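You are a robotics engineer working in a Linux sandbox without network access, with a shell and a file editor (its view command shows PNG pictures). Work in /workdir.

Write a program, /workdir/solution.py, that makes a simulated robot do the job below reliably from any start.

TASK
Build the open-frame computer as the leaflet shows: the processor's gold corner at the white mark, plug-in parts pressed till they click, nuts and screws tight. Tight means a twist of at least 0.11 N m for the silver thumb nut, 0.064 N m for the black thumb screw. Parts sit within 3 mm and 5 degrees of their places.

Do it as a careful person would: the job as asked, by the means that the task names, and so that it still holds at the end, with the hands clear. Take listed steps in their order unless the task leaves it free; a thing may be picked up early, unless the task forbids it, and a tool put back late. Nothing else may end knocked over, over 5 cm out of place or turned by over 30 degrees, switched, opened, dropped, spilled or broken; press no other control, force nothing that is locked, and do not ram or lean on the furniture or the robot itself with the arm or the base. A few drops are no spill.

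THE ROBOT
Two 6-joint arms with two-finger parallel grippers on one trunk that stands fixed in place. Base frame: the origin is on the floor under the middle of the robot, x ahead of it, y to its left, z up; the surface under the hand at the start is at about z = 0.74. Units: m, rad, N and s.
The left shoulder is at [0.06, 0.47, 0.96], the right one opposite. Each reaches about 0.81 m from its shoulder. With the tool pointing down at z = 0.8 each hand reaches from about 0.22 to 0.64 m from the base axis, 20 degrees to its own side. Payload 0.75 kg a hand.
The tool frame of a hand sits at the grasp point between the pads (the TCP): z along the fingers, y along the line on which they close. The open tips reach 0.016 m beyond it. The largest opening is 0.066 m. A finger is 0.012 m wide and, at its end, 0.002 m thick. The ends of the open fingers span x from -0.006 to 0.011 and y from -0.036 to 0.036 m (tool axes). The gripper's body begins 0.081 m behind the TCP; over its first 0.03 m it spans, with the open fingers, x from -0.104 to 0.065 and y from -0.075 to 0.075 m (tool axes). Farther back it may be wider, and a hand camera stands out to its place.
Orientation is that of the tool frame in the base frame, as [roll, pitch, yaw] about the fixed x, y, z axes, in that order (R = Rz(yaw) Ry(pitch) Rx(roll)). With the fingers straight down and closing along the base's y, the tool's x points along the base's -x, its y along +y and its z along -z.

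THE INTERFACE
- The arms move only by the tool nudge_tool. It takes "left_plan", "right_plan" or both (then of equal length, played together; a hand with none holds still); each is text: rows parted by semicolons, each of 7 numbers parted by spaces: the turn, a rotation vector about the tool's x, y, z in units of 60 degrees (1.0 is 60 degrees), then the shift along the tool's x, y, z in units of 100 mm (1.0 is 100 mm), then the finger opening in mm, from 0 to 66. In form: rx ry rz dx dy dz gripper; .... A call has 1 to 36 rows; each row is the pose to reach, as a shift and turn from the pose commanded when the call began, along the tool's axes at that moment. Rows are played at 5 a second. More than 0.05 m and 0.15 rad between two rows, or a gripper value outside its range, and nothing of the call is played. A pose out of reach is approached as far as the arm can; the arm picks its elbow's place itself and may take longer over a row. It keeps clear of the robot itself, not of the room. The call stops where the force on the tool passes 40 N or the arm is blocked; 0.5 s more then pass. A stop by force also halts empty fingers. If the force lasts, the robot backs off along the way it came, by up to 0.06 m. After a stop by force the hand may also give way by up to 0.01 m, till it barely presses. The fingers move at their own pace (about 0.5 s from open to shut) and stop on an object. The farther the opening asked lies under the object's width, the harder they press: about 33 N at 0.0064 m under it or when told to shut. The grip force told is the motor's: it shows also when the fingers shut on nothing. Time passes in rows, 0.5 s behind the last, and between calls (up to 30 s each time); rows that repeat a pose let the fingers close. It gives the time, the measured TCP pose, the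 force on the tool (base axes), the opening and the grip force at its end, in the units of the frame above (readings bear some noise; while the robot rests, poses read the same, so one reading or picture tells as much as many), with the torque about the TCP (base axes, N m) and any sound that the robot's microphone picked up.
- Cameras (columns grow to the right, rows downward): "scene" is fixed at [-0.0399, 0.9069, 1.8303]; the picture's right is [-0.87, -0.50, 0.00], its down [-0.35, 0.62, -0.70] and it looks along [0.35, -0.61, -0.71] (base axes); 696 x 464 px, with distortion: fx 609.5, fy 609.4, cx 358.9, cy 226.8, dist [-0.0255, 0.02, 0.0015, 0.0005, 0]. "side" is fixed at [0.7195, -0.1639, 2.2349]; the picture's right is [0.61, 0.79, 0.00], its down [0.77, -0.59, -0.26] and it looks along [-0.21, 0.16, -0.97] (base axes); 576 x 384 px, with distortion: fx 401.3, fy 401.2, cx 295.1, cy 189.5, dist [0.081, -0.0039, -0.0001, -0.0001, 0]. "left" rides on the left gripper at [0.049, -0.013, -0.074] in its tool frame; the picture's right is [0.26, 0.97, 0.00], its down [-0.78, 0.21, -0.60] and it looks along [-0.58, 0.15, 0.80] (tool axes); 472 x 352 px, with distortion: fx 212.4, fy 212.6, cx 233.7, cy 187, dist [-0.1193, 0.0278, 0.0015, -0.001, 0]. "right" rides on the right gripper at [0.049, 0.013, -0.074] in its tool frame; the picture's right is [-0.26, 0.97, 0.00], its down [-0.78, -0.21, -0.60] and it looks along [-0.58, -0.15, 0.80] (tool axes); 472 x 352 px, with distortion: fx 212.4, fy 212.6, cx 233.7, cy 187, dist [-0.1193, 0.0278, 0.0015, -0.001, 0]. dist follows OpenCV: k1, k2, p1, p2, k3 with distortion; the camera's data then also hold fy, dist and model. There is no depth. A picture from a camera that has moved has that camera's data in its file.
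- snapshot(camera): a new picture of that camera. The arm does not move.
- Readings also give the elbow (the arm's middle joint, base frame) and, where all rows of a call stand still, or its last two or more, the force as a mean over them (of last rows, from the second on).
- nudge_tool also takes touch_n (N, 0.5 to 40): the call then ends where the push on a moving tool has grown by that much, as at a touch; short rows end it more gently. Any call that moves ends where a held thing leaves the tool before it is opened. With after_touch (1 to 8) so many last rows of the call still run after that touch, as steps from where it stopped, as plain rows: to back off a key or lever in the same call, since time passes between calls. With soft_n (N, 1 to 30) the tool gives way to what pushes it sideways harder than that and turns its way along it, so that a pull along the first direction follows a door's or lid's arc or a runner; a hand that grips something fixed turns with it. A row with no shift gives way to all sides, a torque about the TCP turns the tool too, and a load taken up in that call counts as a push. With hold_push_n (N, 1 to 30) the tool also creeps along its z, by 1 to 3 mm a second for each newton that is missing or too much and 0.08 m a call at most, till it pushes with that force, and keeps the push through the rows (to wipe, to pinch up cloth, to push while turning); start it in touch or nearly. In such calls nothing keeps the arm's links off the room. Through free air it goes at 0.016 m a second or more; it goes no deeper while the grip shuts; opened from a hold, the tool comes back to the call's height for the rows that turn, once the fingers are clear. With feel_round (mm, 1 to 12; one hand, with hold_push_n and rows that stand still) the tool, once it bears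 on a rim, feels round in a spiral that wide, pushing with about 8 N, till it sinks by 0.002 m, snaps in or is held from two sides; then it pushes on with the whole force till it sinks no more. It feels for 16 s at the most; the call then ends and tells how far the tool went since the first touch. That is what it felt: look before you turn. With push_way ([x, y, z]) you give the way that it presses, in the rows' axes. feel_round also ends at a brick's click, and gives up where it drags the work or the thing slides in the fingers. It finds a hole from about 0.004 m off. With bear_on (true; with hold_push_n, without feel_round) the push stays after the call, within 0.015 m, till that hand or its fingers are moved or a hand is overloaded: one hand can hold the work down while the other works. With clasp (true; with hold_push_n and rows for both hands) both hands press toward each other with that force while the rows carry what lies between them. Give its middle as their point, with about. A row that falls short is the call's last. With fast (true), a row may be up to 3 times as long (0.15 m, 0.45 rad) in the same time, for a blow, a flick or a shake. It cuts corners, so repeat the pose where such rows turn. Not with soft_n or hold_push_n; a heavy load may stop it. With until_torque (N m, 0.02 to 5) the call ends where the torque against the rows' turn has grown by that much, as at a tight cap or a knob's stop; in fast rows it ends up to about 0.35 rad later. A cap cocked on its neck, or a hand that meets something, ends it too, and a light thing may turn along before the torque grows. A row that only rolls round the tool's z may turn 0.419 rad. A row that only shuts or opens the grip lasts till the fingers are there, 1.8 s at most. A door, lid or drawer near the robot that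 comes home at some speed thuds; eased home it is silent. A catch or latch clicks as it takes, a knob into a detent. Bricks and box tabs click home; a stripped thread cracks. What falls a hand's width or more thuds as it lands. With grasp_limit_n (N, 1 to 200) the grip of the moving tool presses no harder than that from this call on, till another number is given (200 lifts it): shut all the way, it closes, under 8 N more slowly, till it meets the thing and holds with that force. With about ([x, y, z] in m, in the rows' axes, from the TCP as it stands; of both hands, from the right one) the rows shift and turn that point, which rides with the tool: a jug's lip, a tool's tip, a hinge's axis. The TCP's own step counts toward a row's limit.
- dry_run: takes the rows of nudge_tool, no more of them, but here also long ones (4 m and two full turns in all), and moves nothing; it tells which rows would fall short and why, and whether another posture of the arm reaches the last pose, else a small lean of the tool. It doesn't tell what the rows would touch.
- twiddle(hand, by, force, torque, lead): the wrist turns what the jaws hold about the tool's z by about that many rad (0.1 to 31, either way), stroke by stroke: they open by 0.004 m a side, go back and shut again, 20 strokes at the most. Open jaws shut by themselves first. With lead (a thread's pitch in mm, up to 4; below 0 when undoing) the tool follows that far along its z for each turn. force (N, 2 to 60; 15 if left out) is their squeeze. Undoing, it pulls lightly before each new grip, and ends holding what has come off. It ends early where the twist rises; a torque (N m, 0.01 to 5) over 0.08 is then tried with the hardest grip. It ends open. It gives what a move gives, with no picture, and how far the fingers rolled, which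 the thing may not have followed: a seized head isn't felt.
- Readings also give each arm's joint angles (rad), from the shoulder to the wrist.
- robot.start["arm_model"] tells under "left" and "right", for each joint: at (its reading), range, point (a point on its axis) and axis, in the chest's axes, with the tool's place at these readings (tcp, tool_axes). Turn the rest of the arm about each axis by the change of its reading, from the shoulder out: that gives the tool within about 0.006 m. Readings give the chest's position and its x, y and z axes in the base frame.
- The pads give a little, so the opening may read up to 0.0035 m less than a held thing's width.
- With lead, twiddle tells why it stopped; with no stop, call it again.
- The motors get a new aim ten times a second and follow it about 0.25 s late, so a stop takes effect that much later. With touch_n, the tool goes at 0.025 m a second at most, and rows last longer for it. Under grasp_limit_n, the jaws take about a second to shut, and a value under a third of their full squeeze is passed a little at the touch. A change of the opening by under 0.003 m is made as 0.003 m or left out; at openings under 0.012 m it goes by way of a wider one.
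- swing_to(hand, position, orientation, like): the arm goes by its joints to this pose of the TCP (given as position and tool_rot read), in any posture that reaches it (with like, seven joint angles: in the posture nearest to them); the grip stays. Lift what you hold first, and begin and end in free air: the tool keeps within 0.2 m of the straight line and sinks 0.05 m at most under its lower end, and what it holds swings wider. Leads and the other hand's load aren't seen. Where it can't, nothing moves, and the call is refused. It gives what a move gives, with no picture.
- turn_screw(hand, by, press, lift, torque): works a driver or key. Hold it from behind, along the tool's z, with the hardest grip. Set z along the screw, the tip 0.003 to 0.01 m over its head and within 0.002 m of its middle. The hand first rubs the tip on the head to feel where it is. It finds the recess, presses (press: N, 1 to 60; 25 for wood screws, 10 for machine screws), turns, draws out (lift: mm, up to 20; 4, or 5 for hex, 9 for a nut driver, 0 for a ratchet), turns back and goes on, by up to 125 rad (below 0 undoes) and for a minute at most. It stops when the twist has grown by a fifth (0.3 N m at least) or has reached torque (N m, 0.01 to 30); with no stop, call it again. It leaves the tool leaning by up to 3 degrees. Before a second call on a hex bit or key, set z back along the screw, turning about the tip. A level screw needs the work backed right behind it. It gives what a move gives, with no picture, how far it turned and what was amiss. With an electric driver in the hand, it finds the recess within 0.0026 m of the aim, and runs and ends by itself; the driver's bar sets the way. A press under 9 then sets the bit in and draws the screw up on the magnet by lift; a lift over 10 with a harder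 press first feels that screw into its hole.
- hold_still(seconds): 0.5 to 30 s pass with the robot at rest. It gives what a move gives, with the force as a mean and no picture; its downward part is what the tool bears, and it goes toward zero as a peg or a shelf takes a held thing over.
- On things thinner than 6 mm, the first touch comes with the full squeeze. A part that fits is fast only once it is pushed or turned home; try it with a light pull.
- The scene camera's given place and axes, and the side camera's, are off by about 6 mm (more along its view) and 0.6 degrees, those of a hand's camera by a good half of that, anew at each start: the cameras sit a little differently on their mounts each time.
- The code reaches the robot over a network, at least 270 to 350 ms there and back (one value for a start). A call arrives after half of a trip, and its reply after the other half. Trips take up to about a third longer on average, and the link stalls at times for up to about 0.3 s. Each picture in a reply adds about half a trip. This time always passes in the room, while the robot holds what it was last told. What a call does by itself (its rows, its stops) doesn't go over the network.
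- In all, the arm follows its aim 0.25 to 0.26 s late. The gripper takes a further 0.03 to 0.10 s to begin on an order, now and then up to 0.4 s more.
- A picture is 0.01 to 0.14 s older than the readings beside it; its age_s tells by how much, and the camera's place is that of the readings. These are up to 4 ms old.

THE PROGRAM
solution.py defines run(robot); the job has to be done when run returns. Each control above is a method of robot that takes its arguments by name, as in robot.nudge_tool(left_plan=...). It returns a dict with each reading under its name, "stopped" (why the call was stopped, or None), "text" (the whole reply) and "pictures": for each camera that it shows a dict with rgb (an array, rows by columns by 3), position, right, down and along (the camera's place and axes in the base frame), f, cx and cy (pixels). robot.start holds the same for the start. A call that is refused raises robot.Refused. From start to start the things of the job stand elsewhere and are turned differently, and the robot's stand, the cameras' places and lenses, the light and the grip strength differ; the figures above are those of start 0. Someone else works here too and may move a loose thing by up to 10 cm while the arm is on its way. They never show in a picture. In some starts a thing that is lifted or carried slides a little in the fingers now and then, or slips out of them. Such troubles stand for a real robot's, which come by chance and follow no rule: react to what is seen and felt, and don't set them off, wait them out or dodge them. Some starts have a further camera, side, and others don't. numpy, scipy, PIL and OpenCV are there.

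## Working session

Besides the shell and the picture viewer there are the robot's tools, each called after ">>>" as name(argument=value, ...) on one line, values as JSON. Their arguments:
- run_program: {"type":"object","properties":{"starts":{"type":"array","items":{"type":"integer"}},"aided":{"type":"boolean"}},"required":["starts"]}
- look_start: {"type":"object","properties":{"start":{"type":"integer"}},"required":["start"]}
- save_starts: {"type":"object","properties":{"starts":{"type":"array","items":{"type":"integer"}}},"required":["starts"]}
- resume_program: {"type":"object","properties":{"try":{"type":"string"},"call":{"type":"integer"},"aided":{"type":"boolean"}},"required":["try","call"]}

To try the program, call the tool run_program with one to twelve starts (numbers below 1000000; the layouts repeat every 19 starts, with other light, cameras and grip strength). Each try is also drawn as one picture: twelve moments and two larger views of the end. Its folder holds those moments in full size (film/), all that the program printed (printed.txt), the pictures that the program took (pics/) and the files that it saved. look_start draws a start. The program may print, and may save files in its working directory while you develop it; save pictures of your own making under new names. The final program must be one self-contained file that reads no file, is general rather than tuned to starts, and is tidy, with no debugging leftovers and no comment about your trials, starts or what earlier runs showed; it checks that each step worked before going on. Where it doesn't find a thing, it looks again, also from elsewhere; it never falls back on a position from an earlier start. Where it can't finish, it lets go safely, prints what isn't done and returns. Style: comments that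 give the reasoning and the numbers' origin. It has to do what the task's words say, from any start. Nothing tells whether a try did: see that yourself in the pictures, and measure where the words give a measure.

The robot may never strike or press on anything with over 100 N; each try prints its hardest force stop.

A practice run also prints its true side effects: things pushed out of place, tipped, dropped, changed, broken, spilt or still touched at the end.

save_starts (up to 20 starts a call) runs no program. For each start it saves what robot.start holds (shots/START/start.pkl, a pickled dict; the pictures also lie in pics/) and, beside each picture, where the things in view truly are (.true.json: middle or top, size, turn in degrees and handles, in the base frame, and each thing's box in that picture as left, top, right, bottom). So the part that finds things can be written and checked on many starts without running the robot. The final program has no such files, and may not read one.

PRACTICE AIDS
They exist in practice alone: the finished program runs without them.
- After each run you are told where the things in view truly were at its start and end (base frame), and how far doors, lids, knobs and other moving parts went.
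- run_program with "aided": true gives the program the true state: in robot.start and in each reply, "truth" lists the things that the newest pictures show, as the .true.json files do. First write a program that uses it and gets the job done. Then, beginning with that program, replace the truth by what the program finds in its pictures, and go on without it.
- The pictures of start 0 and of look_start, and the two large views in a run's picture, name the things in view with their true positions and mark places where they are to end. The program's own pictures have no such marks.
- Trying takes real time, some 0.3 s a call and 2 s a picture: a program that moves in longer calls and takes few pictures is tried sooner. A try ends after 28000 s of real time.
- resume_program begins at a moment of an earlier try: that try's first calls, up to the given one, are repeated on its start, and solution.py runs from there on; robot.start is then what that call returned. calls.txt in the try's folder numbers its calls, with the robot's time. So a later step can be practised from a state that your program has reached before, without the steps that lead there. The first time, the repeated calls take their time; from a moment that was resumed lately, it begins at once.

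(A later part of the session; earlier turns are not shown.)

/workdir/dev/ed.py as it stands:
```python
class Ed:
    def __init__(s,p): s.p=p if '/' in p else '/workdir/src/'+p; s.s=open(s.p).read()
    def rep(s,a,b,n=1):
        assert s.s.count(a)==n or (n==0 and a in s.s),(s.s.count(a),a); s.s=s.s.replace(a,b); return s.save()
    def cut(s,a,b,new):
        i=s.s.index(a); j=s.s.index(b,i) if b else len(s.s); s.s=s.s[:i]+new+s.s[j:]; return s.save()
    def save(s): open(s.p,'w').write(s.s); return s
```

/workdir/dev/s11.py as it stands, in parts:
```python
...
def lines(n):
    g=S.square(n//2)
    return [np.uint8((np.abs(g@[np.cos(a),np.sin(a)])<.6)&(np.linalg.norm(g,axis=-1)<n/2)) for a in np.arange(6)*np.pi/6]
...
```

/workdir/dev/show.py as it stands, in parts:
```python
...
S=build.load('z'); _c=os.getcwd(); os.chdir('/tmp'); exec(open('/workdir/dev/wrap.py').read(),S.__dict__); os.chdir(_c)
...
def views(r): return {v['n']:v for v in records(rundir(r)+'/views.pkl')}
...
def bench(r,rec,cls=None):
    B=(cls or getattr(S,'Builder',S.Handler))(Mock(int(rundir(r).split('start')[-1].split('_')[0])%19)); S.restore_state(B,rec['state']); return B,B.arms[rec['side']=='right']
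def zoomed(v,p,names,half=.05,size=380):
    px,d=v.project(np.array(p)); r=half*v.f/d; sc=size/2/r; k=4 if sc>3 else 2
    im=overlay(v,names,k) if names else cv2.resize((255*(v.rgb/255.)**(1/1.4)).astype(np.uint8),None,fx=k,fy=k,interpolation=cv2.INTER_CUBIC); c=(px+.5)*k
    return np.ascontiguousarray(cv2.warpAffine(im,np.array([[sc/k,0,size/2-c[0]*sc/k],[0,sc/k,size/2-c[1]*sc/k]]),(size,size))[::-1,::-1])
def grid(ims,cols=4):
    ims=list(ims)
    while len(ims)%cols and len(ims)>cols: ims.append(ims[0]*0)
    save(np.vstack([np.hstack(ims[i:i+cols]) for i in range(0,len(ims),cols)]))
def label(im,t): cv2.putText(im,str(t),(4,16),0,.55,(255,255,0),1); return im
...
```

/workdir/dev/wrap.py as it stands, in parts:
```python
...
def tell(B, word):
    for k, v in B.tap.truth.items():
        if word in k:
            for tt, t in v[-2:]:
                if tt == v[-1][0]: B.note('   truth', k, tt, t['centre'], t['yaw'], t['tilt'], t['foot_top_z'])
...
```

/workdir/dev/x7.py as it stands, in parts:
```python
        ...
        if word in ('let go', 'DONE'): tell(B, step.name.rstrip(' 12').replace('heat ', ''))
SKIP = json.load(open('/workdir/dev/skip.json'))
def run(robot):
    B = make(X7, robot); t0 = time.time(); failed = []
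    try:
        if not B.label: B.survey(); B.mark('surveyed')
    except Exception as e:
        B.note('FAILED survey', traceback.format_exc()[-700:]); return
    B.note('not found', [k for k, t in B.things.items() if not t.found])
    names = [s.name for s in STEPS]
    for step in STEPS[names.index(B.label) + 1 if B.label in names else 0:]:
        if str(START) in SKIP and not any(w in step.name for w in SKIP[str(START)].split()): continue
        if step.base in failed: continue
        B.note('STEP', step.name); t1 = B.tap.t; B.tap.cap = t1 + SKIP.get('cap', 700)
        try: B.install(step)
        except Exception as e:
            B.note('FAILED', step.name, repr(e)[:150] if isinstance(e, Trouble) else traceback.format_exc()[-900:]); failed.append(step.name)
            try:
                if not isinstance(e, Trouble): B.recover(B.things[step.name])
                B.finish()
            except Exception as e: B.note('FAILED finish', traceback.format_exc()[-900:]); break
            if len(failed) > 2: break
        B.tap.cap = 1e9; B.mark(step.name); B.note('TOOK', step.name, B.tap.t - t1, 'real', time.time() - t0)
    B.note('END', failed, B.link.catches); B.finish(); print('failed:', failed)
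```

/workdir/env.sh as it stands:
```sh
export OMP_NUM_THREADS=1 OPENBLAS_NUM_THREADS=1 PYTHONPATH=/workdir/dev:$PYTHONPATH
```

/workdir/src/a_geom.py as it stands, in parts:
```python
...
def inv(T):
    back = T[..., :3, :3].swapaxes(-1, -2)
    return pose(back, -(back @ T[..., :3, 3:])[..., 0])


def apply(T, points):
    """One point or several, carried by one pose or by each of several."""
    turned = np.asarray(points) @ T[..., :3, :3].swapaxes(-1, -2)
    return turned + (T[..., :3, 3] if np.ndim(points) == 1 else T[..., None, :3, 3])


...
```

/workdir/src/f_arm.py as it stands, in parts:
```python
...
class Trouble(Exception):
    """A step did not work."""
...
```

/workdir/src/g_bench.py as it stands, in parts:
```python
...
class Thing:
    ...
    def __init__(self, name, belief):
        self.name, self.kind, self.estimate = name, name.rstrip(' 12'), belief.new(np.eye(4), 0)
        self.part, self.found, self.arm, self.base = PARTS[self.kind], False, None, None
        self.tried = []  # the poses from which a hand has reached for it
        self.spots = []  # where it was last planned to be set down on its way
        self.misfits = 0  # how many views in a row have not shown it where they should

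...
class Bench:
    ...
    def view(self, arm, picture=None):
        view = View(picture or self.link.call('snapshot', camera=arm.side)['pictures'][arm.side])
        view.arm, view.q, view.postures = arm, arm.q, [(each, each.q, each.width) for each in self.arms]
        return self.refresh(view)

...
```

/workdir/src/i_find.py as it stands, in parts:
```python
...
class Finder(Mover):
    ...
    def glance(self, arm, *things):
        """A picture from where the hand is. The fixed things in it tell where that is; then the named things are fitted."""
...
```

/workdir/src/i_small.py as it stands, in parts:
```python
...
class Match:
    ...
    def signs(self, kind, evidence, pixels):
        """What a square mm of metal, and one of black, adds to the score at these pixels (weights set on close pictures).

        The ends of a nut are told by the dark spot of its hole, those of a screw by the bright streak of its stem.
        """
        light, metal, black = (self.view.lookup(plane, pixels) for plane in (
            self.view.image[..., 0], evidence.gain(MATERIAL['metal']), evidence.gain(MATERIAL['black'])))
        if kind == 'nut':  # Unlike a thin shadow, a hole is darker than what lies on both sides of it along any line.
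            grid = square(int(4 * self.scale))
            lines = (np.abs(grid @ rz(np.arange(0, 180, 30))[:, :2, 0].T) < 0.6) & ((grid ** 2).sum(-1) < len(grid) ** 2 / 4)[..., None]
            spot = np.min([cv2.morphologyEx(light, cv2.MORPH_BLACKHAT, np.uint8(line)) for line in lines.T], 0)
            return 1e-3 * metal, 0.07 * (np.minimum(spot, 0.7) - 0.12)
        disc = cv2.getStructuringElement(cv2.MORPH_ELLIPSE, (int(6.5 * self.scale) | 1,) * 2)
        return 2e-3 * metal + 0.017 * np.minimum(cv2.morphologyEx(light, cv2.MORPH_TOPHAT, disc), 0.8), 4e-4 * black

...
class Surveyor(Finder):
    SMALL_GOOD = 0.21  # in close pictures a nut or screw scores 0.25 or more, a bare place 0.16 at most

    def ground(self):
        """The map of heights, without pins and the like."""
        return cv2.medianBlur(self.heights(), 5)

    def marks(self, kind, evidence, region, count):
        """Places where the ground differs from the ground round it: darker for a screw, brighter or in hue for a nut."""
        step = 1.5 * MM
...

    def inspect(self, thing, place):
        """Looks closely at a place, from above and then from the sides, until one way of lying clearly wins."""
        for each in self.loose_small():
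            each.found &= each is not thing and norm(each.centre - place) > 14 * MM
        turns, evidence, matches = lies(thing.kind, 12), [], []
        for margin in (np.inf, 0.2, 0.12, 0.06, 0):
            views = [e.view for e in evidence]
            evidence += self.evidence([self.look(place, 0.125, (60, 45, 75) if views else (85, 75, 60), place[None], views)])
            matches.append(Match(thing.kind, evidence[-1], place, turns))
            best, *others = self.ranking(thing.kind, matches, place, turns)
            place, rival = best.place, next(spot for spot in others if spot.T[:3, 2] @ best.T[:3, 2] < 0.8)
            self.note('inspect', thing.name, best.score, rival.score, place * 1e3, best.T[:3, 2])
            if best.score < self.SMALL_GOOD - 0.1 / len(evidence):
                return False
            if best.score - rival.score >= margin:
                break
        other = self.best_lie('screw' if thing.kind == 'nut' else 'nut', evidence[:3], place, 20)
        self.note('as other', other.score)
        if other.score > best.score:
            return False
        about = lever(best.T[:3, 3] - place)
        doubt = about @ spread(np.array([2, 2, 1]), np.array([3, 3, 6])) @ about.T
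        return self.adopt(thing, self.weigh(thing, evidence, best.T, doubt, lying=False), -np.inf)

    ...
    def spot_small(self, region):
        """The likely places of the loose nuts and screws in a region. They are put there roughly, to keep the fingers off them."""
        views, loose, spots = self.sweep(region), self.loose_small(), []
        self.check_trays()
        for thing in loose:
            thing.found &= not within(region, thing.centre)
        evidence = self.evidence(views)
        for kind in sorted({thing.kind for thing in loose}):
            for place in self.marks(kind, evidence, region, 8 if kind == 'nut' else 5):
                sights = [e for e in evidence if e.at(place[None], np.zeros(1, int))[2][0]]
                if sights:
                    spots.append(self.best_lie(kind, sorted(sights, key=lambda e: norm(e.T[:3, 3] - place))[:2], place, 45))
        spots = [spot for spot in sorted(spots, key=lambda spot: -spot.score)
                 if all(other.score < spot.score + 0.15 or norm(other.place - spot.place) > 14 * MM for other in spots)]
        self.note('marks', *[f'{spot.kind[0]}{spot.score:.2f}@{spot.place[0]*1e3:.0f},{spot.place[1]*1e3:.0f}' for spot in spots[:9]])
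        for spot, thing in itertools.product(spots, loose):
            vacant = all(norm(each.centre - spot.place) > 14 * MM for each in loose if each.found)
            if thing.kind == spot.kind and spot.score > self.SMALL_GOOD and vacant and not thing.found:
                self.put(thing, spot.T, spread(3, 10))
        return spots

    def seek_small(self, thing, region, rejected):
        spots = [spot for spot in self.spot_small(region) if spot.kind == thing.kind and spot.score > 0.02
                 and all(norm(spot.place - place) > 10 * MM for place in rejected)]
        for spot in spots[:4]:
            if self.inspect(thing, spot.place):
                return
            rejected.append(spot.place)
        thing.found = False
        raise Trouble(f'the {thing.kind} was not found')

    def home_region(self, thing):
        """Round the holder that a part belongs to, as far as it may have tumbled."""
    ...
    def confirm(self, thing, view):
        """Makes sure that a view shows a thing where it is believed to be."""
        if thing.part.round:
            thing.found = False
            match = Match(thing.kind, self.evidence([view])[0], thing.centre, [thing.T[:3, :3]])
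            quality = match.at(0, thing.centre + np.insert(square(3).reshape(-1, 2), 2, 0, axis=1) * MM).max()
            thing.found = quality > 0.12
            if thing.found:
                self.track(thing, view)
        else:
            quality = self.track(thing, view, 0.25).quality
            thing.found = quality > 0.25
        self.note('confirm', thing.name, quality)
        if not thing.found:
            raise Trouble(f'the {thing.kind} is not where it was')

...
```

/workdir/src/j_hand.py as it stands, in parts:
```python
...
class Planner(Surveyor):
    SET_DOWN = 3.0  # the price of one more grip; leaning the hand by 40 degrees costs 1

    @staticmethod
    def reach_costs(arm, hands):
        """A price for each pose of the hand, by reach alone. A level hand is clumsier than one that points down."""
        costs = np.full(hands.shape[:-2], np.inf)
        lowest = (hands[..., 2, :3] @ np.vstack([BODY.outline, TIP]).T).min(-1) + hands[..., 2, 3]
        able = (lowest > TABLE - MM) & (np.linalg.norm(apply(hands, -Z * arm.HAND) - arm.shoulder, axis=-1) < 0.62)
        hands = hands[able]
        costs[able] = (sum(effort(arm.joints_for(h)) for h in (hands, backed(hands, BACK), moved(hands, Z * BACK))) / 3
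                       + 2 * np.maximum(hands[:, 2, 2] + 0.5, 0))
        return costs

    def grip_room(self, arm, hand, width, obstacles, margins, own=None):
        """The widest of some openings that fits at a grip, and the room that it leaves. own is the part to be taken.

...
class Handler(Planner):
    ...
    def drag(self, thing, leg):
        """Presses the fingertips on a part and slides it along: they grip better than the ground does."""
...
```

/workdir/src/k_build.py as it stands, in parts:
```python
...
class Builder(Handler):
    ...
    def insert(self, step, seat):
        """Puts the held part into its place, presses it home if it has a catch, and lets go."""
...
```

```bash
cd /workdir; . ./env.sh; python3 - <<'E'
import sys; sys.path.insert(0,'dev')
from ed import Ed
s=Ed('i_small.py')
s.rep('''        The ends of a nut are told by the dark spot of its hole, those of a screw by the bright streak of its stem.
''','''        The ends of a nut are told by the spot of its hole, those of a screw by the bright streak of its stem.
''')
s.rep('''            spot = np.min([cv2.morphologyEx(light, cv2.MORPH_BLACKHAT, np.uint8(line)) for line in lines.T], 0)
            return 1e-3 * metal, 0.07 * (np.minimum(spot, 0.7) - 0.12)''',
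'''            dark, bright = (np.min([cv2.morphologyEx(light, hat, np.uint8(line)) for line in lines.T], 0)
                            for hat in (cv2.MORPH_BLACKHAT, cv2.MORPH_TOPHAT))
            # It is the brighter of the two where the face round it mirrors something dark.
            return 1e-3 * metal, 0.07 * (np.minimum(np.maximum(dark, 0.6 * bright), 0.7) - 0.12)''')
s.rep("if best.score < self.SMALL_GOOD - 0.1 / len(evidence):","if best.score < self.SMALL_GOOD - 0.1 / len(evidence) - self.leniency(thing):")
s.rep("thing.found = quality > 0.12\n","thing.found = quality > 0.12 - self.leniency(thing)\n")
s.rep('''    def inspect(''','''    @staticmethod
    def leniency(thing):
        """A part that was sought in vain may lie in a shadow. If less is asked, at worst the fingers shut on nothing."""
        return min(0.025 * thing.misfits, 0.08)

    def inspect(''')
s.rep('''        thing.found = False
        raise Trouble(f'the {thing.kind} was not found')

    def home_region''','''        thing.found, thing.misfits = False, thing.misfits + 1
        raise Trouble(f'the {thing.kind} was not found')

    def home_region''')
Ed('g_bench.py').rep("# how many views in a row have not shown it where they should","# how often it has not been seen where it should be")
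E
cd dev; cat > t1.py <<'E'
from show import *
ims=[]
for r,ns,p in (('28_150',(112,113,114,213),(.262,-.349,.757)),('28_150',(112,113,114,213),(.2,-.232,.747))):
  V=views(r)
  for n in ns:
    n=min(V,key=lambda k:abs(k-n)); B,arm=bench(r,V[n]); v=B.view(arm,V[n]['pic']); ims.append(label(zoomed(v,p,[],.04,300),n))
  print(S.apply(S.inv(B.things['right tray'].T),p))
grid(ims)
E
timeout 100 python3 t1.py; grep -n "marks\|inspect s\|TROUBLE s" ../runs/028_start135/log.txt | cut -c1-150 | tail -22
```

```text
[-0.1  -0.1   0.02]
[-0.17  0.02  0.01]
653:902 2301 inspect screw 2 0.507 0.382 [267.2 -410.8 746.7] [-0.309 0.951 0]
654:904 2312 inspect screw 2 0.51 0.356 [267.2 -410.8 746.7] [-0.309 0.951 0]
661:910 2334 TROUBLE screw 2 something is in the way of the hand
662:920 2354 marks s0.45@272,-411 s0.40@323,-452 s0.34@219,-346 s0.15@222,-465
663:922 2363 inspect screw 2 0.517 0.477 [269.3 -411.5 746] [0 0 -1]
664:924 2369 inspect screw 2 0.475 0.411 [267.9 -410.8 746.7] [-0.309 0.951 0]
665:926 2378 inspect screw 2 0.496 0.366 [267.9 -410.8 746.7] [-0.309 0.951 0]
672:932 2398 TROUBLE screw 2 something is in the way of the hand
673:942 2416 marks s0.45@317,-455 s0.42@272,-410 s0.38@220,-349 s0.32@219,-334 s0.19@220,-465
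674:944 2424 inspect screw 2 0.496 0.472 [321.2 -455.7 753] [1 0 0]
675:947 2435 inspect screw 2 0.256 0.243 [321.9 -454.3 753] [-0.309 -0.951 0]
676:950 2446 inspect screw 2 0.308 0.301 [321.9 -454.3 753] [-0.309 -0.951 0]
677:952 2451 inspect screw 2 0.295 0.287 [321.9 -453.6 753] [-0.309 -0.951 0]
678:955 2464 inspect screw 2 0.248 0.237 [322.6 -452.2 753] [-0.309 -0.951 0]
685:961 2496 TROUBLE screw 2 something is in the way of the hand
686:971 2513 marks s0.40@271,-410 s0.35@309,-452 s0.26@376,-341 s0.06@218,-334 s-0.05@225,-312
687:973 2522 inspect screw 2 0.572 0.415 [267.2 -410.3 746.7] [-0.309 0.951 0]
688:975 2527 inspect screw 2 0.582 0.331 [267.2 -411 746.7] [-0.309 0.951 0]
695:981 2546 TROUBLE screw 2 something is in the way of the hand
696:991 2565 marks s0.46@272,-411 s0.42@316,-454 s0.34@219,-347 s0.02@219,-263 s-0.06@363,-276
697:993 2573 inspect screw 2 0.437 0.415 [268.7 -410.3 746.7] [-0.309 0.951 0]
698:995 2579 inspect screw 2 0.477 0.363 [268 -410.3 746.7] [-0.309 0.951 0]
```

View /tmp/a.png

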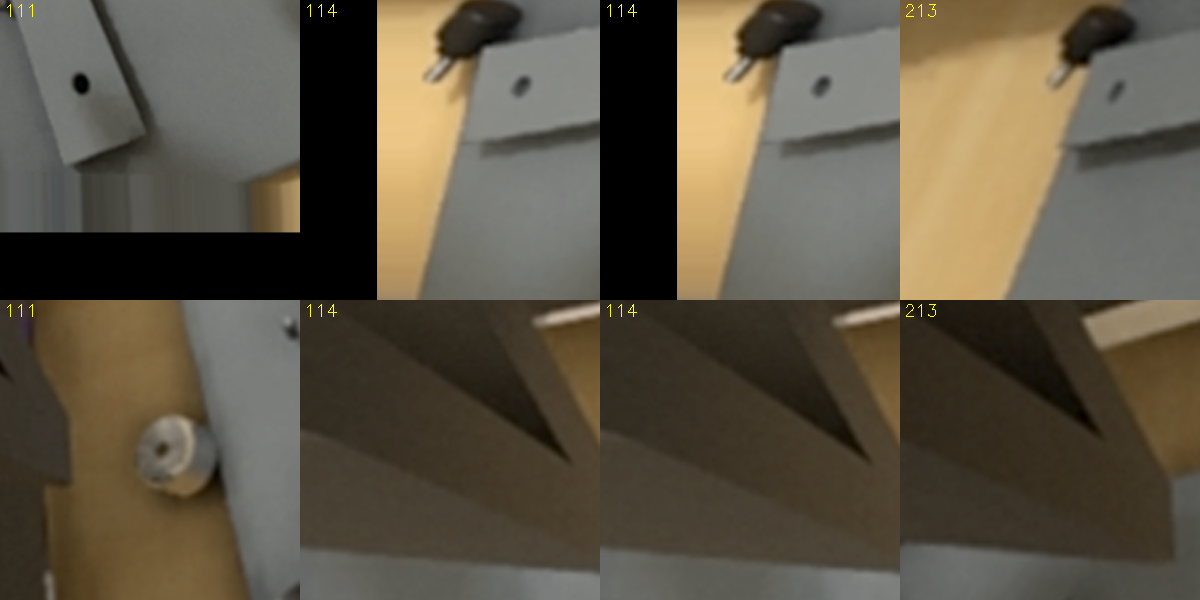

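```bash
cd /workdir; for f in runs/02[3-8]_start*/log.txt; do grep -B1 "as other" $f | grep "inspect screw" | awk '{printf "%.2f/%.2f ", $6, $6-$7}'; done | fold -w 200; echo; echo nuts;  for f in runs/028_start*/log.txt; do grep -B1 "as other" $f | grep "inspect nut" | awk '{printf "%.2f/%.2f ", $6, $6-$7}'; done | fold -w 200; echo; grep -h "confirm screw" runs/028_start*/log.txt | awk '{printf "%.2f ", $6}'; echo; sed -n '655,661p' runs/028_start135/log.txt | cut -c1-170
```

```text
0.54/0.21 0.28/0.05 0.42/0.07 0.41/0.13 0.50/0.20 0.65/0.24 0.52/0.07 0.58/0.14 0.53/0.16 0.28/0.01 0.56/0.22 0.51/0.15 0.50/0.13 0.25/0.01 0.58/0.25 0.55/0.18 0.39/0.00 0.52/0.17 0.41/0.04 0.81/0.31 
0.29/0.05 0.48/0.13 0.67/0.16 0.52/0.07 0.48/0.21 0.50/0.08 0.75/0.26 0.76/0.30 0.70/0.24 0.71/0.24 0.75/0.29 0.52/0.08 0.47/0.01 0.40/0.00 0.44/0.01 0.42/0.01 0.41/0.00 0.39/0.15 0.47/0.20 
nuts
1.42/0.38 0.54/0.16 1.32/0.41 1.32/0.31 1.12/0.43 1.04/0.41 1.35/0.39 1.08/0.34 0.86/0.22 1.29/0.43 1.53/0.38 0.32/0.14 1.43/0.46 0.47/0.16 0.34/0.08 0.44/0.12 0.90/0.27 0.58/0.22 0.57/0.14 0.43/0.07 
0.46/0.06 0.48/0.12 0.47/0.02 0.51/0.07 1.38/0.43 1.23/0.45 1.15/0.46 0.68/0.24 1.49/0.43 1.46/0.44 1.22/0.33 0.50/0.18 0.33/0.13 
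0.46 0.34 0.39 0.62 0.77 0.68 0.66 0.45 0.43 0.40 0.44 0.47 0.42 0.59 0.72 0.64 0.53 0.64 0.43 0.50 0.69 0.57 0.59 0.62 0.60 0.42 0.53 0.45 0.33 0.52 0.47 
904 2312 as other 0.105
904 2312 LEG screw 2 right 11 True [-0.038 -0.648 -0.761] [0.128 0.784 -0.607] [0.527 -0.178 0.864] [0.002 -0.001 1] True
906 2327 confirm screw 2 0.404
908 2330 fits [[0.3 51.3]]
908 2330 settle [1.2 1.3 0.6] [-0.071 -0.082 -0.012]
909 2333 blocked [-2.5 -6.6 -4.1] [1.8 7.7 10.7]
910 2334 TROUBLE screw 2 something is in the way of the hand
```

```bash
cd /workdir; . ./env.sh; python3 - <<'E'
import sys; sys.path.insert(0,'dev')
from ed import Ed
s=Ed('i_small.py')
s.rep("    SMALL_GOOD = 0.21  # in close pictures a nut or screw scores 0.25 or more, a bare place 0.16 at most",
"""    # In close pictures a nut scores 0.25 or more and a bare place 0.16 at most; a screw 0.39 or more and a shadow up to 0.29.
    SMALL_GOOD = {'nut': 0.21, 'screw': 0.33}""")
s.rep("self.SMALL_GOOD - 0.1","self.SMALL_GOOD[thing.kind] - 0.1").rep("spot.score > self.SMALL_GOOD and","spot.score > self.SMALL_GOOD[spot.kind] and")
x=Ed('/workdir/dev/x7.py')
x.rep("'real', time.time() - t0)","'real', time.time() - t0, 'cpu', time.process_time())")
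x.rep("SKIP = json","""    def drag(B, thing, leg):
        tell(B, thing.kind); super().drag(thing, leg); B.glance(leg.arm); tell(B, thing.kind)
SKIP = json""")
E
echo '{"cap":700,"152":"graphics","161":"graphics","165":"graphics","154":"screw","166":"screw","169":"screw"}' > dev/skip.json; python3 dev/build.py dev/wrap.py dev/x7.py
```

```text
NO ATTR reshape 607
2859 lines
```

>>> run_program(starts=[152,161,165,154,166,169], aided=true)

```text
start 152: the program ran to its end; ended at 724 s after 271 calls; force stops 0; side effects: none; picture: runs/029_start152/film.png
truly, at the start (base frame, m): processor middle [0.284, 0.387, 0.756], turned -90.0 degrees; red socket frame middle [0.362, -0.255, 0.757], turned -90.0 degrees; cooler fan middle [0.409, 0.383, 0.792], turned -90.0 degrees; silver thumb nut middle [0.289, -0.178, 0.749], turned -22.0 degrees; silver thumb nut middle [0.303, -0.228, 0.753], turned 112.0 degrees; gold heat shield middle [0.344, 0.387, 0.752], turned -90.0 degrees; memory module middle [0.349, 0.292, 0.765], turned -90.0 degrees; memory module middle [0.35, 0.244, 0.765], turned -90.0 degrees; tower cooler middle [0.71, 0.345, 0.776], turned 101.0 degrees; sound card middle [0.439, -0.328, 0.8], turned -90.0 degrees; graphics card middle [0.606, -0.264, 0.762], turned -96.0 degrees; black thumb screw middle [0.263, -0.358, 0.753], turned 54.0 degrees; black thumb screw middle [0.312, -0.406, 0.753], turned 115.0 degrees; purple system disk middle [0.499, 0.258, 0.796], turned -90.0 degrees; open computer frame middle [0.407, 0.01, 0.801], turned -90.0 degrees; card holder middle [0.412, -0.3, 0.761], turned -90.0 degrees
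truly, at the end (base frame, m): processor middle [0.284, 0.387, 0.756], turned -90.0 degrees; red socket frame middle [0.359, -0.255, 0.757], turned -90.0 degrees; cooler fan middle [0.409, 0.383, 0.792], turned -90.0 degrees; silver thumb nut middle [0.288, -0.177, 0.749], turned -24.0 degrees; silver thumb nut middle [0.3, -0.228, 0.753], turned 111.0 degrees; gold heat shield middle [0.344, 0.387, 0.752], turned -90.0 degrees; memory module middle [0.349, 0.292, 0.765], turned -90.0 degrees; memory module middle [0.35, 0.244, 0.765], turned -90.0 degrees; tower cooler middle [0.71, 0.345, 0.776], turned 101.0 degrees; sound card middle [0.436, -0.328, 0.8], turned -90.0 degrees; graphics card middle [0.461, -0.041, 0.812], turned -90.0 degrees; black thumb screw middle [0.26, -0.357, 0.753], turned 54.0 degrees; black thumb screw middle [0.308, -0.406, 0.753], turned 115.0 degrees; purple system disk middle [0.499, 0.258, 0.796], turned -90.0 degrees; memory holder middle [0.399, 0.332, 0.754], turned -90.0 degrees; card holder middle [0.409, -0.3, 0.761], turned -90.0 degrees
graphics card: something is in the way of the hand; trying again
failed: []

start 161: the program ran to its end; ended at 515 s after 186 calls; force stops 0; side effects: none; picture: runs/029_start161/film.png
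truly, at the start (base frame, m): processor middle [0.295, 0.385, 0.756], turned -91.0 degrees; red socket frame middle [0.362, -0.255, 0.757], turned -90.0 degrees; cooler fan middle [0.42, 0.377, 0.792], turned -91.0 degrees; silver thumb nut middle [0.243, -0.197, 0.749], turned -87.0 degrees; silver thumb nut middle [0.294, -0.281, 0.753], turned 134.0 degrees; gold heat shield middle [0.355, 0.384, 0.752], turned -91.0 degrees; memory module middle [0.358, 0.289, 0.765], turned -91.0 degrees; memory module middle [0.357, 0.241, 0.765], turned -91.0 degrees; tower cooler middle [0.6, 0.349, 0.78], turned -24.0 degrees; sound card middle [0.439, -0.328, 0.8], turned -90.0 degrees; graphics card middle [0.572, -0.27, 0.764], turned 19.0 degrees; black thumb screw middle [0.269, -0.331, 0.753], turned 61.0 degrees; black thumb screw middle [0.328, -0.4, 0.753], turned 13.0 degrees; purple system disk middle [0.508, 0.251, 0.796], turned -91.0 degrees; card holder middle [0.412, -0.3, 0.761], turned -90.0 degrees; open computer frame middle [0.407, 0.01, 0.801], turned -90.0 degrees
truly, at the end (base frame, m): processor middle [0.295, 0.385, 0.756], turned -91.0 degrees; red socket frame middle [0.36, -0.256, 0.757], turned -90.0 degrees; cooler fan middle [0.42, 0.377, 0.792], turned -91.0 degrees; silver thumb nut middle [0.243, -0.197, 0.749], turned -87.0 degrees; silver thumb nut middle [0.292, -0.281, 0.753], turned 134.0 degrees; gold heat shield middle [0.355, 0.384, 0.752], turned -91.0 degrees; memory module middle [0.358, 0.289, 0.765], turned -91.0 degrees; memory module middle [0.357, 0.241, 0.765], turned -91.0 degrees; tower cooler middle [0.6, 0.349, 0.78], turned -24.0 degrees; sound card middle [0.438, -0.329, 0.8], turned -90.0 degrees; graphics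 card middle [0.565, -0.274, 0.764], turned 17.0 degrees; black thumb screw middle [0.267, -0.332, 0.753], turned 60.0 degrees; black thumb screw middle [0.326, -0.401, 0.753], turned 12.0 degrees; purple system disk middle [0.508, 0.251, 0.796], turned -91.0 degrees; memory holder middle [0.409, 0.328, 0.754], turned -91.0 degrees; card holder middle [0.41, -0.301, 0.761], turned -90.0 degrees
graphics card: the graphics card is not where it was; trying again
graphics card: the graphics card is not where it was; trying again
graphics card: the graphics card is not where it was; trying again
graphics card: the graphics card is not where it was; trying again
graphics card: the graphics card is not where it was; trying again
graphics card: the graphics card is not where it was; trying again
graphics card: the graphics card is not where it was; trying again
failed: ['graphics card']

start 165: the program ran to its end; ended at 449 s after 144 calls; force stops 1, the hardest at 40 N; side effects: none; picture: runs/029_start165/film.png
truly, at the start (base frame, m): processor middle [0.285, 0.389, 0.756], turned -87.0 degrees; red socket frame middle [0.362, -0.255, 0.757], turned -90.0 degrees; cooler fan middle [0.41, 0.391, 0.792], turned -87.0 degrees; silver thumb nut middle [0.292, -0.215, 0.753], turned -90.0 degrees; silver thumb nut middle [0.247, -0.255, 0.747], turned -137.0 degrees; gold heat shield middle [0.345, 0.392, 0.752], turned -87.0 degrees; memory module middle [0.355, 0.297, 0.765], turned -87.0 degrees; memory module middle [0.358, 0.249, 0.765], turned -87.0 degrees; tower cooler middle [0.593, 0.4, 0.776], turned 88.0 degrees; sound card middle [0.439, -0.328, 0.8], turned -90.0 degrees; graphics card middle [0.591, -0.262, 0.762], turned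 87.0 degrees; black thumb screw middle [0.263, -0.304, 0.753], turned 63.0 degrees; black thumb screw middle [0.345, -0.397, 0.753], turned 46.0 degrees; purple system disk middle [0.507, 0.271, 0.796], turned -87.0 degrees; card holder middle [0.412, -0.3, 0.761], turned -90.0 degrees; open computer frame middle [0.407, 0.01, 0.801], turned -90.0 degrees
truly, at the end (base frame, m): processor middle [0.285, 0.389, 0.756], turned -87.0 degrees; red socket frame middle [0.361, -0.257, 0.757], turned -91.0 degrees; cooler fan middle [0.41, 0.391, 0.792], turned -87.0 degrees; silver thumb nut middle [0.292, -0.216, 0.753], turned -91.0 degrees; silver thumb nut middle [0.247, -0.255, 0.747], turned -137.0 degrees; gold heat shield middle [0.345, 0.392, 0.752], turned -87.0 degrees; memory module middle [0.355, 0.297, 0.765], turned -87.0 degrees; memory module middle [0.358, 0.249, 0.765], turned -87.0 degrees; tower cooler middle [0.593, 0.4, 0.776], turned 88.0 degrees; sound card middle [0.437, -0.331, 0.8], turned -91.0 degrees; graphics card middle [0.495, -0.602, 0.769], turned -91.0 degrees; black thumb screw middle [0.262, -0.305, 0.753], turned 62.0 degrees; black thumb screw middle [0.342, -0.399, 0.753], turned 45.0 degrees; purple system disk middle [0.507, 0.271, 0.796], turned -87.0 degrees; memory holder middle [0.403, 0.34, 0.754], turned -87.0 degrees; card holder middle [0.41, -0.303, 0.761], turned -91.0 degrees
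graphics card: stopped in row 19 (right hand): the force on the tool passed its limit at 40 N (the readings are from after the stop); the commanded pose is now the measured one; trying again
graphics card: no way to take the graphics card to its place; trying again
graphics card: no way to take the graphics card to its place; trying again
graphics card: no way to take the graphics card to its place; trying again
graphics card: no way to take the graphics card to its place; trying again
graphics card: no way to take the graphics card to its place; trying again
graphics card: no way to take the graphics card to its place; trying again
failed: ['graphics card']

start 154: the program ran to its end; ended at 763 s after 271 calls; force stops 0; side effects: none; picture: runs/029_start154/film.png
truly, at the start (base frame, m): processor middle [0.297, 0.325, 0.756], turned -90.0 degrees; red socket frame middle [0.362, -0.305, 0.757], turned -90.0 degrees; cooler fan middle [0.593, 0.296, 0.786], turned -94.0 degrees; silver thumb nut middle [0.286, -0.243, 0.753], turned -34.0 degrees; silver thumb nut middle [0.292, -0.315, 0.753], turned -90.0 degrees; gold heat shield middle [0.357, 0.325, 0.752], turned -90.0 degrees; memory module middle [0.362, 0.23, 0.765], turned -90.0 degrees; memory module middle [0.362, 0.182, 0.765], turned -90.0 degrees; tower cooler middle [0.512, 0.32, 0.807], turned -90.0 degrees; sound card middle [0.439, -0.378, 0.8], turned -90.0 degrees; graphics card middle [0.57, -0.351, 0.764], turned 171.0 degrees; black thumb screw middle [0.271, -0.373, 0.753], turned -146.0 degrees; black thumb screw middle [0.255, -0.415, 0.747], turned -68.0 degrees; purple system disk middle [0.512, 0.195, 0.796], turned -90.0 degrees; open computer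 frame middle [0.407, -0.04, 0.801], turned -90.0 degrees; card holder middle [0.412, -0.35, 0.761], turned -90.0 degrees
truly, at the end (base frame, m): processor middle [0.297, 0.325, 0.756], turned -90.0 degrees; red socket frame middle [0.362, -0.305, 0.757], turned -90.0 degrees; cooler fan middle [0.593, 0.296, 0.786], turned -94.0 degrees; silver thumb nut middle [0.286, -0.243, 0.753], turned -34.0 degrees; silver thumb nut middle [0.292, -0.315, 0.753], turned -90.0 degrees; gold heat shield middle [0.357, 0.325, 0.752], turned -90.0 degrees; memory module middle [0.362, 0.23, 0.765], turned -90.0 degrees; memory module middle [0.362, 0.182, 0.765], turned -90.0 degrees; tower cooler middle [0.512, 0.32, 0.807], turned -90.0 degrees; sound card middle [0.44, -0.378, 0.8], turned -90.0 degrees; graphics card middle [0.57, -0.351, 0.764], turned 171.0 degrees; black thumb screw middle [0.449, -0.181, 0.868], turned -138.0 degrees; black thumb screw middle [0.512, -0.182, 0.868], turned 175.0 degrees; purple system disk middle [0.512, 0.195, 0.796], turned -90.0 degrees; card holder middle [0.412, -0.35, 0.761], turned -90.0 degrees; green jack plug middle [0.517, 0.448, 0.747], turned -101.0 degrees
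failed: []

start 166: the program ran to its end; ended at 767 s after 290 calls; force stops 0; side effects: none; picture: runs/029_start166/film.png
truly, at the start (base frame, m): processor middle [0.294, 0.448, 0.756], turned -98.0 degrees; red socket frame middle [0.362, -0.205, 0.757], turned -90.0 degrees; cooler fan middle [0.417, 0.426, 0.792], turned -98.0 degrees; silver thumb nut middle [0.278, -0.19, 0.753], turned 103.0 degrees; silver thumb nut middle [0.264, -0.242, 0.753], turned -77.0 degrees; gold heat shield middle [0.354, 0.44, 0.752], turned -98.0 degrees; memory module middle [0.345, 0.345, 0.765], turned -98.0 degrees; memory module middle [0.338, 0.298, 0.765], turned -98.0 degrees; tower cooler middle [0.55, 0.446, 0.78], turned -106.0 degrees; sound card middle [0.439, -0.278, 0.8], turned -90.0 degrees; graphics card middle [0.579, -0.249, 0.781], turned 77.0 degrees; black thumb screw middle [0.297, -0.28, 0.759], turned -90.0 degrees; black thumb screw middle [0.278, -0.32, 0.753], turned -22.0 degrees; purple system disk middle [0.489, 0.289, 0.796], turned -98.0 degrees; open computer frame middle [0.407, 0.06, 0.801], turned -90.0 degrees; card holder middle [0.412, -0.25, 0.761], turned -90.0 degrees
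truly, at the end (base frame, m): processor middle [0.294, 0.448, 0.756], turned -98.0 degrees; red socket frame middle [0.362, -0.205, 0.757], turned -90.0 degrees; cooler fan middle [0.417, 0.426, 0.792], turned -98.0 degrees; silver thumb nut middle [0.277, -0.191, 0.753], turned 103.0 degrees; silver thumb nut middle [0.264, -0.242, 0.753], turned -77.0 degrees; gold heat shield middle [0.354, 0.44, 0.752], turned -98.0 degrees; memory module middle [0.345, 0.345, 0.765], turned -98.0 degrees; memory module middle [0.338, 0.298, 0.765], turned -98.0 degrees; tower cooler middle [0.55, 0.446, 0.78], turned -106.0 degrees; sound card middle [0.439, -0.278, 0.8], turned -90.0 degrees; graphics card middle [0.579, -0.249, 0.781], turned 77.0 degrees; black thumb screw middle [0.451, -0.081, 0.868], turned 60.0 degrees; black thumb screw middle [0.514, -0.081, 0.868], turned -54.0 degrees; purple system disk middle [0.489, 0.289, 0.796], turned -98.0 degrees; memory holder middle [0.4, 0.378, 0.754], turned -98.0 degrees; blue jack plug middle [0.517, -0.523, 0.747], turned 94.0 degrees
failed: []

start 169: the program ran to its end; ended at 1115 s after 318 calls; force stops 0; side effects: none; picture: runs/029_start169/film.png
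truly, at the start (base frame, m): processor middle [0.248, 0.428, 0.756], turned -83.0 degrees; red socket frame middle [0.312, -0.205, 0.757], turned -90.0 degrees; cooler fan middle [0.373, 0.438, 0.792], turned -83.0 degrees; silver thumb nut middle [0.259, -0.199, 0.753], turned 156.0 degrees; silver thumb nut middle [0.204, -0.239, 0.748], turned 55.0 degrees; gold heat shield middle [0.308, 0.435, 0.752], turned -83.0 degrees; memory module middle [0.324, 0.341, 0.765], turned -83.0 degrees; memory module middle [0.33, 0.294, 0.765], turned -83.0 degrees; tower cooler middle [0.532, 0.429, 0.781], turned -111.0 degrees; sound card middle [0.389, -0.278, 0.8], turned -90.0 degrees; graphics card middle [0.468, -0.249, 0.8], turned -90.0 degrees; black thumb screw middle [0.227, -0.295, 0.753], turned 30.0 degrees; black thumb screw middle [0.232, -0.36, 0.753], turned -132.0 degrees; purple system disk middle [0.478, 0.325, 0.796], turned -83.0 degrees; card holder middle [0.362, -0.25, 0.761], turned -90.0 degrees; open computer frame middle [0.357, 0.06, 0.801], turned -90.0 degrees
truly, at the end (base frame, m): processor middle [0.248, 0.428, 0.756], turned -83.0 degrees; red socket frame middle [0.312, -0.205, 0.757], turned -90.0 degrees; cooler fan middle [0.373, 0.438, 0.792], turned -83.0 degrees; silver thumb nut middle [0.259, -0.199, 0.753], turned 156.0 degrees; silver thumb nut middle [0.203, -0.239, 0.748], turned 55.0 degrees; gold heat shield middle [0.308, 0.435, 0.752], turned -83.0 degrees; memory module middle [0.324, 0.341, 0.765], turned -83.0 degrees; memory module middle [0.33, 0.294, 0.765], turned -83.0 degrees; tower cooler middle [0.532, 0.429, 0.781], turned -111.0 degrees; sound card middle [0.389, -0.278, 0.8], turned -90.0 degrees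; graphics card middle [0.468, -0.249, 0.8], turned -90.0 degrees; black thumb screw middle [0.228, -0.293, 0.753], turned 27.0 degrees; black thumb screw middle [0.401, -0.08, 0.868], turned -109.0 degrees; purple system disk middle [0.478, 0.325, 0.796], turned -83.0 degrees; memory holder middle [0.369, 0.387, 0.754], turned -83.0 degrees; green jack plug middle [0.467, 0.548, 0.747], turned -101.0 degrees
screw 2: no way to take the screw to its place; trying again
screw 2: no way to take the screw to its place; trying again
screw 2: no way to take the screw to its place; trying again
screw 2: no way to take the screw to its place; trying again
screw 2: something is in the way of the hand; trying again
screw 2: no way to take the screw to its place; trying again
screw 2: something is in the way of the hand; trying again
failed: ['screw 2']
```

```bash
cd /workdir; for s in 152 161 165; do echo == $s; grep -E "LEG|drag|truth|TROUBLE|confirm|again|blocked|TRAY|TOOK|shut|seek" runs/029_start$s/log.txt | cut -c1-150 | head -42; done
```

```text
== 152
13 31 seek graphics card 0 0.796 0.365 0 [0.609 -0.258 0.76] [0.996 -0.022 0.092]
15 43 seek graphics card 1 0.726 0.35 1 [0.609 -0.258 0.762] [0.995 -0.037 0.09]
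15 43 seek cooler 0 0.616 0.363 0 [0.703 0.356 0.777] [0.875 -0.005 -0.484]
17 56 seek cooler 1 0.566 0.37 1 [0.705 0.357 0.776] [0.876 0.001 -0.483]
24 78 LEG graphics card right 13.5 False [0.248 0.162 -0.955] [0.296 -0.01 -0.955] [0.643 -0.261 0.741] [0.996 -0.038 0.086] True DRAG
24 78    truth graphics card 77.7 [0.606 -0.264 0.762] -96 86 [0.739 0.784]
26 89 confirm graphics card 0.404
32 102 drag [0.9 0.1 3.1] [1 0.2 16] [-10.9 17.1 0.1] -35.2
33 108 dragged [-1.5 1.8 0.7] -35.7 [11.1 -1.5 16]
36 113    truth graphics card 113 [0.604 -0.263 0.762] -96 86 [0.739 0.784]
36 113    truth graphics card 113 [0.604 -0.263 0.762] -96 86 [0.739 0.784]
40 122 again 0.25/1.23
42 125 seek graphics card 1 0.675 0.365 0 [0.607 -0.256 0.765] [0.997 -0.041 0.062]
44 129 seek graphics card 2 0.664 0.37 1 [0.607 -0.257 0.766] [0.997 -0.046 0.061]
44 129 LEG graphics card right 12.4 False [0.323 -0.039 -0.946] [0.298 -0.129 -0.946] [0.646 -0.266 0.746] [0.997 -0.046 0.061] True DRAG
44 129    truth graphics card 129 [0.604 -0.263 0.762] -96 86 [0.739 0.784]
44 129    truth graphics card 129 [0.604 -0.263 0.762] -96 86 [0.739 0.784]
46 144 confirm graphics card 0.441
51 155 drag [1.7 0.1 2.7] [6.3 3.1 14.3] [-13 -7.2 2.6] -16.2
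52 159 dragged [-13.5 -6.4 0.7] -16.1 [9.3 4.5 14.9]
55 164    truth graphics card 164 [0.604 -0.264 0.762] -96 86 [0.739 0.784]
55 164    truth graphics card 164 [0.604 -0.264 0.762] -96 86 [0.739 0.784]
59 172 again 0.68/2.59
59 172 LEG graphics card right 12.5 False [0.125 0.293 -0.948] [0.266 0.174 -0.948] [0.66 -0.29 0.746] [0.997 -0.047 0.066] True DRAG
59 172    truth graphics card 172 [0.604 -0.264 0.762] -96 86 [0.739 0.784]
59 172    truth graphics card 172 [0.604 -0.264 0.762] -96 86 [0.739 0.784]
61 187 confirm graphics card 0.371
68 200 drag [1.2 1.1 2.5] [5.8 1.2 16.3] [5.4 -11.9 2.6] -33.8
69 206 dragged [4.6 -8.8 -0.5] -32.9 [-0.7 2.6 11.2]
72 211    truth graphics card 211 [0.604 -0.265 0.762] -97 86 [0.739 0.784]
72 211    truth graphics card 211 [0.604 -0.265 0.762] -97 86 [0.739 0.784]
76 220 again 0.25/1.06
78 224 seek graphics card 1 0.372 0.105 0 [0.598 -0.216 0.764] [0.998 0.034 -0.054]
80 228 seek graphics card 2 0.63 0.364 1 [0.606 -0.26 0.764] [0.996 -0.045 0.076]
80 228 LEG graphics card right 13.2 False [0.257 -0.227 -0.939] [0.23 -0.254 -0.939] [0.645 -0.251 0.744] [0.996 -0.045 0.076] True DRAG
80 228    truth graphics card 228 [0.604 -0.265 0.762] -97 86 [0.739 0.784]
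80 228    truth graphics card 228 [0.604 -0.265 0.762] -97 86 [0.739 0.784]
82 243 confirm graphics card 0.463
89 256 drag [1.5 0.1 2.6] [0.6 0.6 15.6] [-14.5 -0.1 2] -6.09
90 260 dragged [-11.7 -3 1] -6.98 [14.9 6.4 12.6]
93 265    truth graphics card 265 [0.604 -0.265 0.762] -96 86 [0.739 0.784]
93 265    truth graphics card 265 [0.604 -0.265 0.762] -96 86 [0.739 0.784]
== 161
13 30 seek graphics card 0 0.592 0.233 0 [0.574 -0.266 0.764] [0.998 0.06 -0.018]
15 42 seek graphics card 1 0.562 0.298 1 [0.576 -0.269 0.764] [0.998 0.059 -0.011]
15 42 seek cooler 0 0.432 0.244 0 [0.598 0.356 0.781] [0.879 0.058 -0.474]
17 50 seek cooler 1 0.431 0.176 1 [0.598 0.356 0.78] [0.879 0.059 -0.474]
24 73 LEG graphics card right 14.4 False [0.057 0.052 -0.997] [0.077 0.005 -0.997] [0.558 -0.238 0.75] [0.998 0.058 -0.007] True DRAG
24 73    truth graphics card 72.7 [0.572 -0.27 0.764] 19 91 [0.739 0.789]
26 85 confirm graphics card 0.277
38 109 drag [-0.7 -1.2 0.1] [-0.6 -0.4 13] [-15 -20.1 -1.1] -38.5
39 115 dragged [-13 -17.8 0.4] -38 [4.4 3 12.6]
42 120    truth graphics card 120 [0.57 -0.271 0.764] 19 90 [0.746 0.783]
42 120    truth graphics card 120 [0.57 -0.271 0.764] 19 90 [0.746 0.783]
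46 128 again 0.21/1.03 0.03/-0.86
48 130 seek graphics card 1 0.407 0.131 0 [0.573 -0.268 0.765] [1 0.001 0.01]
50 134 seek graphics card 2 0.435 0.308 1 [0.573 -0.269 0.766] [1 0.001 0.018]
50 134 LEG graphics card right 13.8 False [0.004 0.113 -0.994] [0.069 0.09 -0.994] [0.552 -0.236 0.75] [1 0.001 0.018] True DRAG
50 134    truth graphics card 134 [0.57 -0.271 0.764] 19 90 [0.746 0.783]
50 134    truth graphics card 134 [0.57 -0.271 0.764] 19 90 [0.746 0.783]
52 149 confirm graphics card 0.228
52 149 TROUBLE graphics card the graphics card is not where it was
58 159 again 0.56/2.47 0.06/-0.07
58 159 LEG graphics card right 13.9 False [0.066 0.113 -0.991] [0.123 0.046 -0.991] [0.565 -0.241 0.75] [1 -0.001 0] True DRAG
58 159    truth graphics card 159 [0.57 -0.271 0.764] 19 90 [0.746 0.783]
58 159    truth graphics card 159 [0.57 -0.271 0.764] 19 90 [0.746 0.783]
60 170 confirm graphics card 0.283
74 196 drag [0.301 -0.859 0.765] [-1.5 -0.2 13.5] [-10.2 -22.1 0.7] -39
75 202 dragged [-12 -16.8 0.5] -37.7 [5.1 5 13.1]
78 206    truth graphics card 206 [0.568 -0.273 0.764] 18 90 [0.746 0.783]
78 206    truth graphics card 206 [0.568 -0.273 0.764] 18 90 [0.746 0.783]
82 216 again 0.20/1.33 0.07/-0.08
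84 219 seek graphics card 1 0.473 0.359 0 [0.571 -0.269 0.766] [1 0.004 -0.009]
86 222 seek graphics card 2 0.501 0.23 1 [0.571 -0.268 0.766] [1 0.007 -0.006]
86 222 LEG graphics card right 14.9 False [0.122 0.003 -0.993] [0.102 -0.067 -0.993] [0.552 -0.224 0.751] [1 0.007 -0.006] True DRAG
86 222    truth graphics card 222 [0.568 -0.273 0.764] 18 90 [0.746 0.783]
86 222    truth graphics card 222 [0.568 -0.273 0.764] 18 90 [0.746 0.783]
88 240 confirm graphics card 0.253
102 267 drag [0.7 -1.1 0.7] [4.3 2.4 13.8] [-16.5 -4.6 0.4] -34.9
103 272 dragged [-15.2 -11.9 -0.3] -36 [0 -2.3 14.6]
106 277    truth graphics card 277 [0.567 -0.273 0.764] 18 90 [0.746 0.783]
106 277    truth graphics card 277 [0.567 -0.273 0.764] 18 90 [0.746 0.783]
110 285 again 0.22/1.16 0.02/-0.86
112 287 seek graphics card 1 0.174 0.109 0 [0.623 -0.295 0.8] [-0.033 0.156 0.987]
114 293 seek graphics card 2 0.453 0.292 0 [0.57 -0.269 0.765] [1 0.006 0.009]
== 165
13 30 seek graphics card 0 0.66 0.479 0 [0.589 -0.261 0.762] [0.996 0.012 -0.093]
15 41 seek graphics card 1 0.642 0.454 1 [0.591 -0.263 0.764] [0.996 0.021 -0.087]
15 41 seek cooler 0 0.599 0.107 0 [0.592 0.407 0.774] [0.872 0.012 -0.49]
17 50 seek cooler 1 0.624 0.254 1 [0.591 0.405 0.776] [0.871 0.015 -0.491]
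24 72 LEG graphics card right 15.8 False [0.177 -0.02 -0.984] [0.169 0.057 -0.984] [0.558 -0.429 0.753] [0.996 0.024 -0.083] True DRAG
24 72    truth graphics card 72.4 [0.591 -0.262 0.762] 87 94 [0.74 0.785]
26 86 confirm graphics card 0.461
37 108 drag [1.9 0.1 2.1] [0 -0.2 14.5] [16.2 -125.3 1.3] 25
39 118 dragged [9 -91.8 0.2] 25.7 [5.3 9 16.8]
42 123    truth graphics card 123 [0.608 -0.312 0.762] 77 93 [0.74 0.784]
42 123    truth graphics card 123 [0.608 -0.312 0.762] 77 93 [0.74 0.784]
46 131 again 0.02/-0.38
48 134 seek graphics card 1 0.508 0.377 0 [0.607 -0.311 0.763] [0.993 0.017 0.115]
50 137 seek graphics card 2 0.545 0.346 1 [0.604 -0.31 0.764] [0.998 0.036 -0.044]
50 137 LEG graphics card right 15.1 False [0.175 0.105 -0.979] [0.155 0.133 -0.979] [0.544 -0.426 0.752] [0.998 0.036 -0.044] True DRAG
50 137    truth graphics card 137 [0.608 -0.312 0.762] 77 93 [0.74 0.784]
50 137    truth graphics card 137 [0.608 -0.312 0.762] 77 93 [0.74 0.784]
52 153 confirm graphics card 0.457
57 164 drag [2.2 -0.3 2.1] [-3 -1.4 16.1] [-3.2 -95.9 2.5] 9.48
58 171 dragged [-9.2 -67 0.1] 10.1 [-3.6 7.1 15]
61 176    truth graphics card 176 [0.604 -0.367 0.762] 77 94 [0.74 0.785]
61 176    truth graphics card 176 [0.604 -0.367 0.762] 77 94 [0.74 0.785]
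65 185 again 0.55/2.60
65 185 LEG graphics card right 10.9 False [0.265 -0.065 -0.962] [0.057 0.032 -0.998] [0.617 -0.537 0.816] [0 -1 0] False 
68 201 confirm graphics card 0.383
74 212 shut 4.4 1.5
77 219 LEG graphics card right 5.34 False [-0.018 -0.013 -1] [0.204 -0.502 -0.841] [0.537 -0.469 0.816] [0 -1 0] True 
93 258 confirm graphics card 0.483
93 258 LEG graphics card right 1.57 True [0.85 0.349 -0.394] [0.002 0.383 -0.924] [0.442 -0.019 0.759] [0.002 -0 1] True 
96 280 TROUBLE graphics card stopped in row 19 (right hand): the force on the tool passed its limit at 40 N (the readings are from after the stop); th
105 302 again -0.06/-1.64
107 306 seek graphics card 1 0.463 0.212 0 [0.492 -0.601 0.772] [0.985 -0.015 -0.17]
109 310 seek graphics card 2 0.468 0.289 1 [0.491 -0.605 0.773] [0.985 -0.053 -0.163]
109 310 TROUBLE graphics card no way to take the graphics card to its place
115 334 again 0.53/2.71
115 334 TROUBLE graphics card no way to take the graphics card to its place
121 357 again 0.50/2.66
121 357 TROUBLE graphics card no way to take the graphics card to its place
127 379 again 0.51/2.59
127 379 TROUBLE graphics card no way to take the graphics card to its place
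133 402 again 0.51/2.64
133 402 TROUBLE graphics card no way to take the graphics card to its place
```

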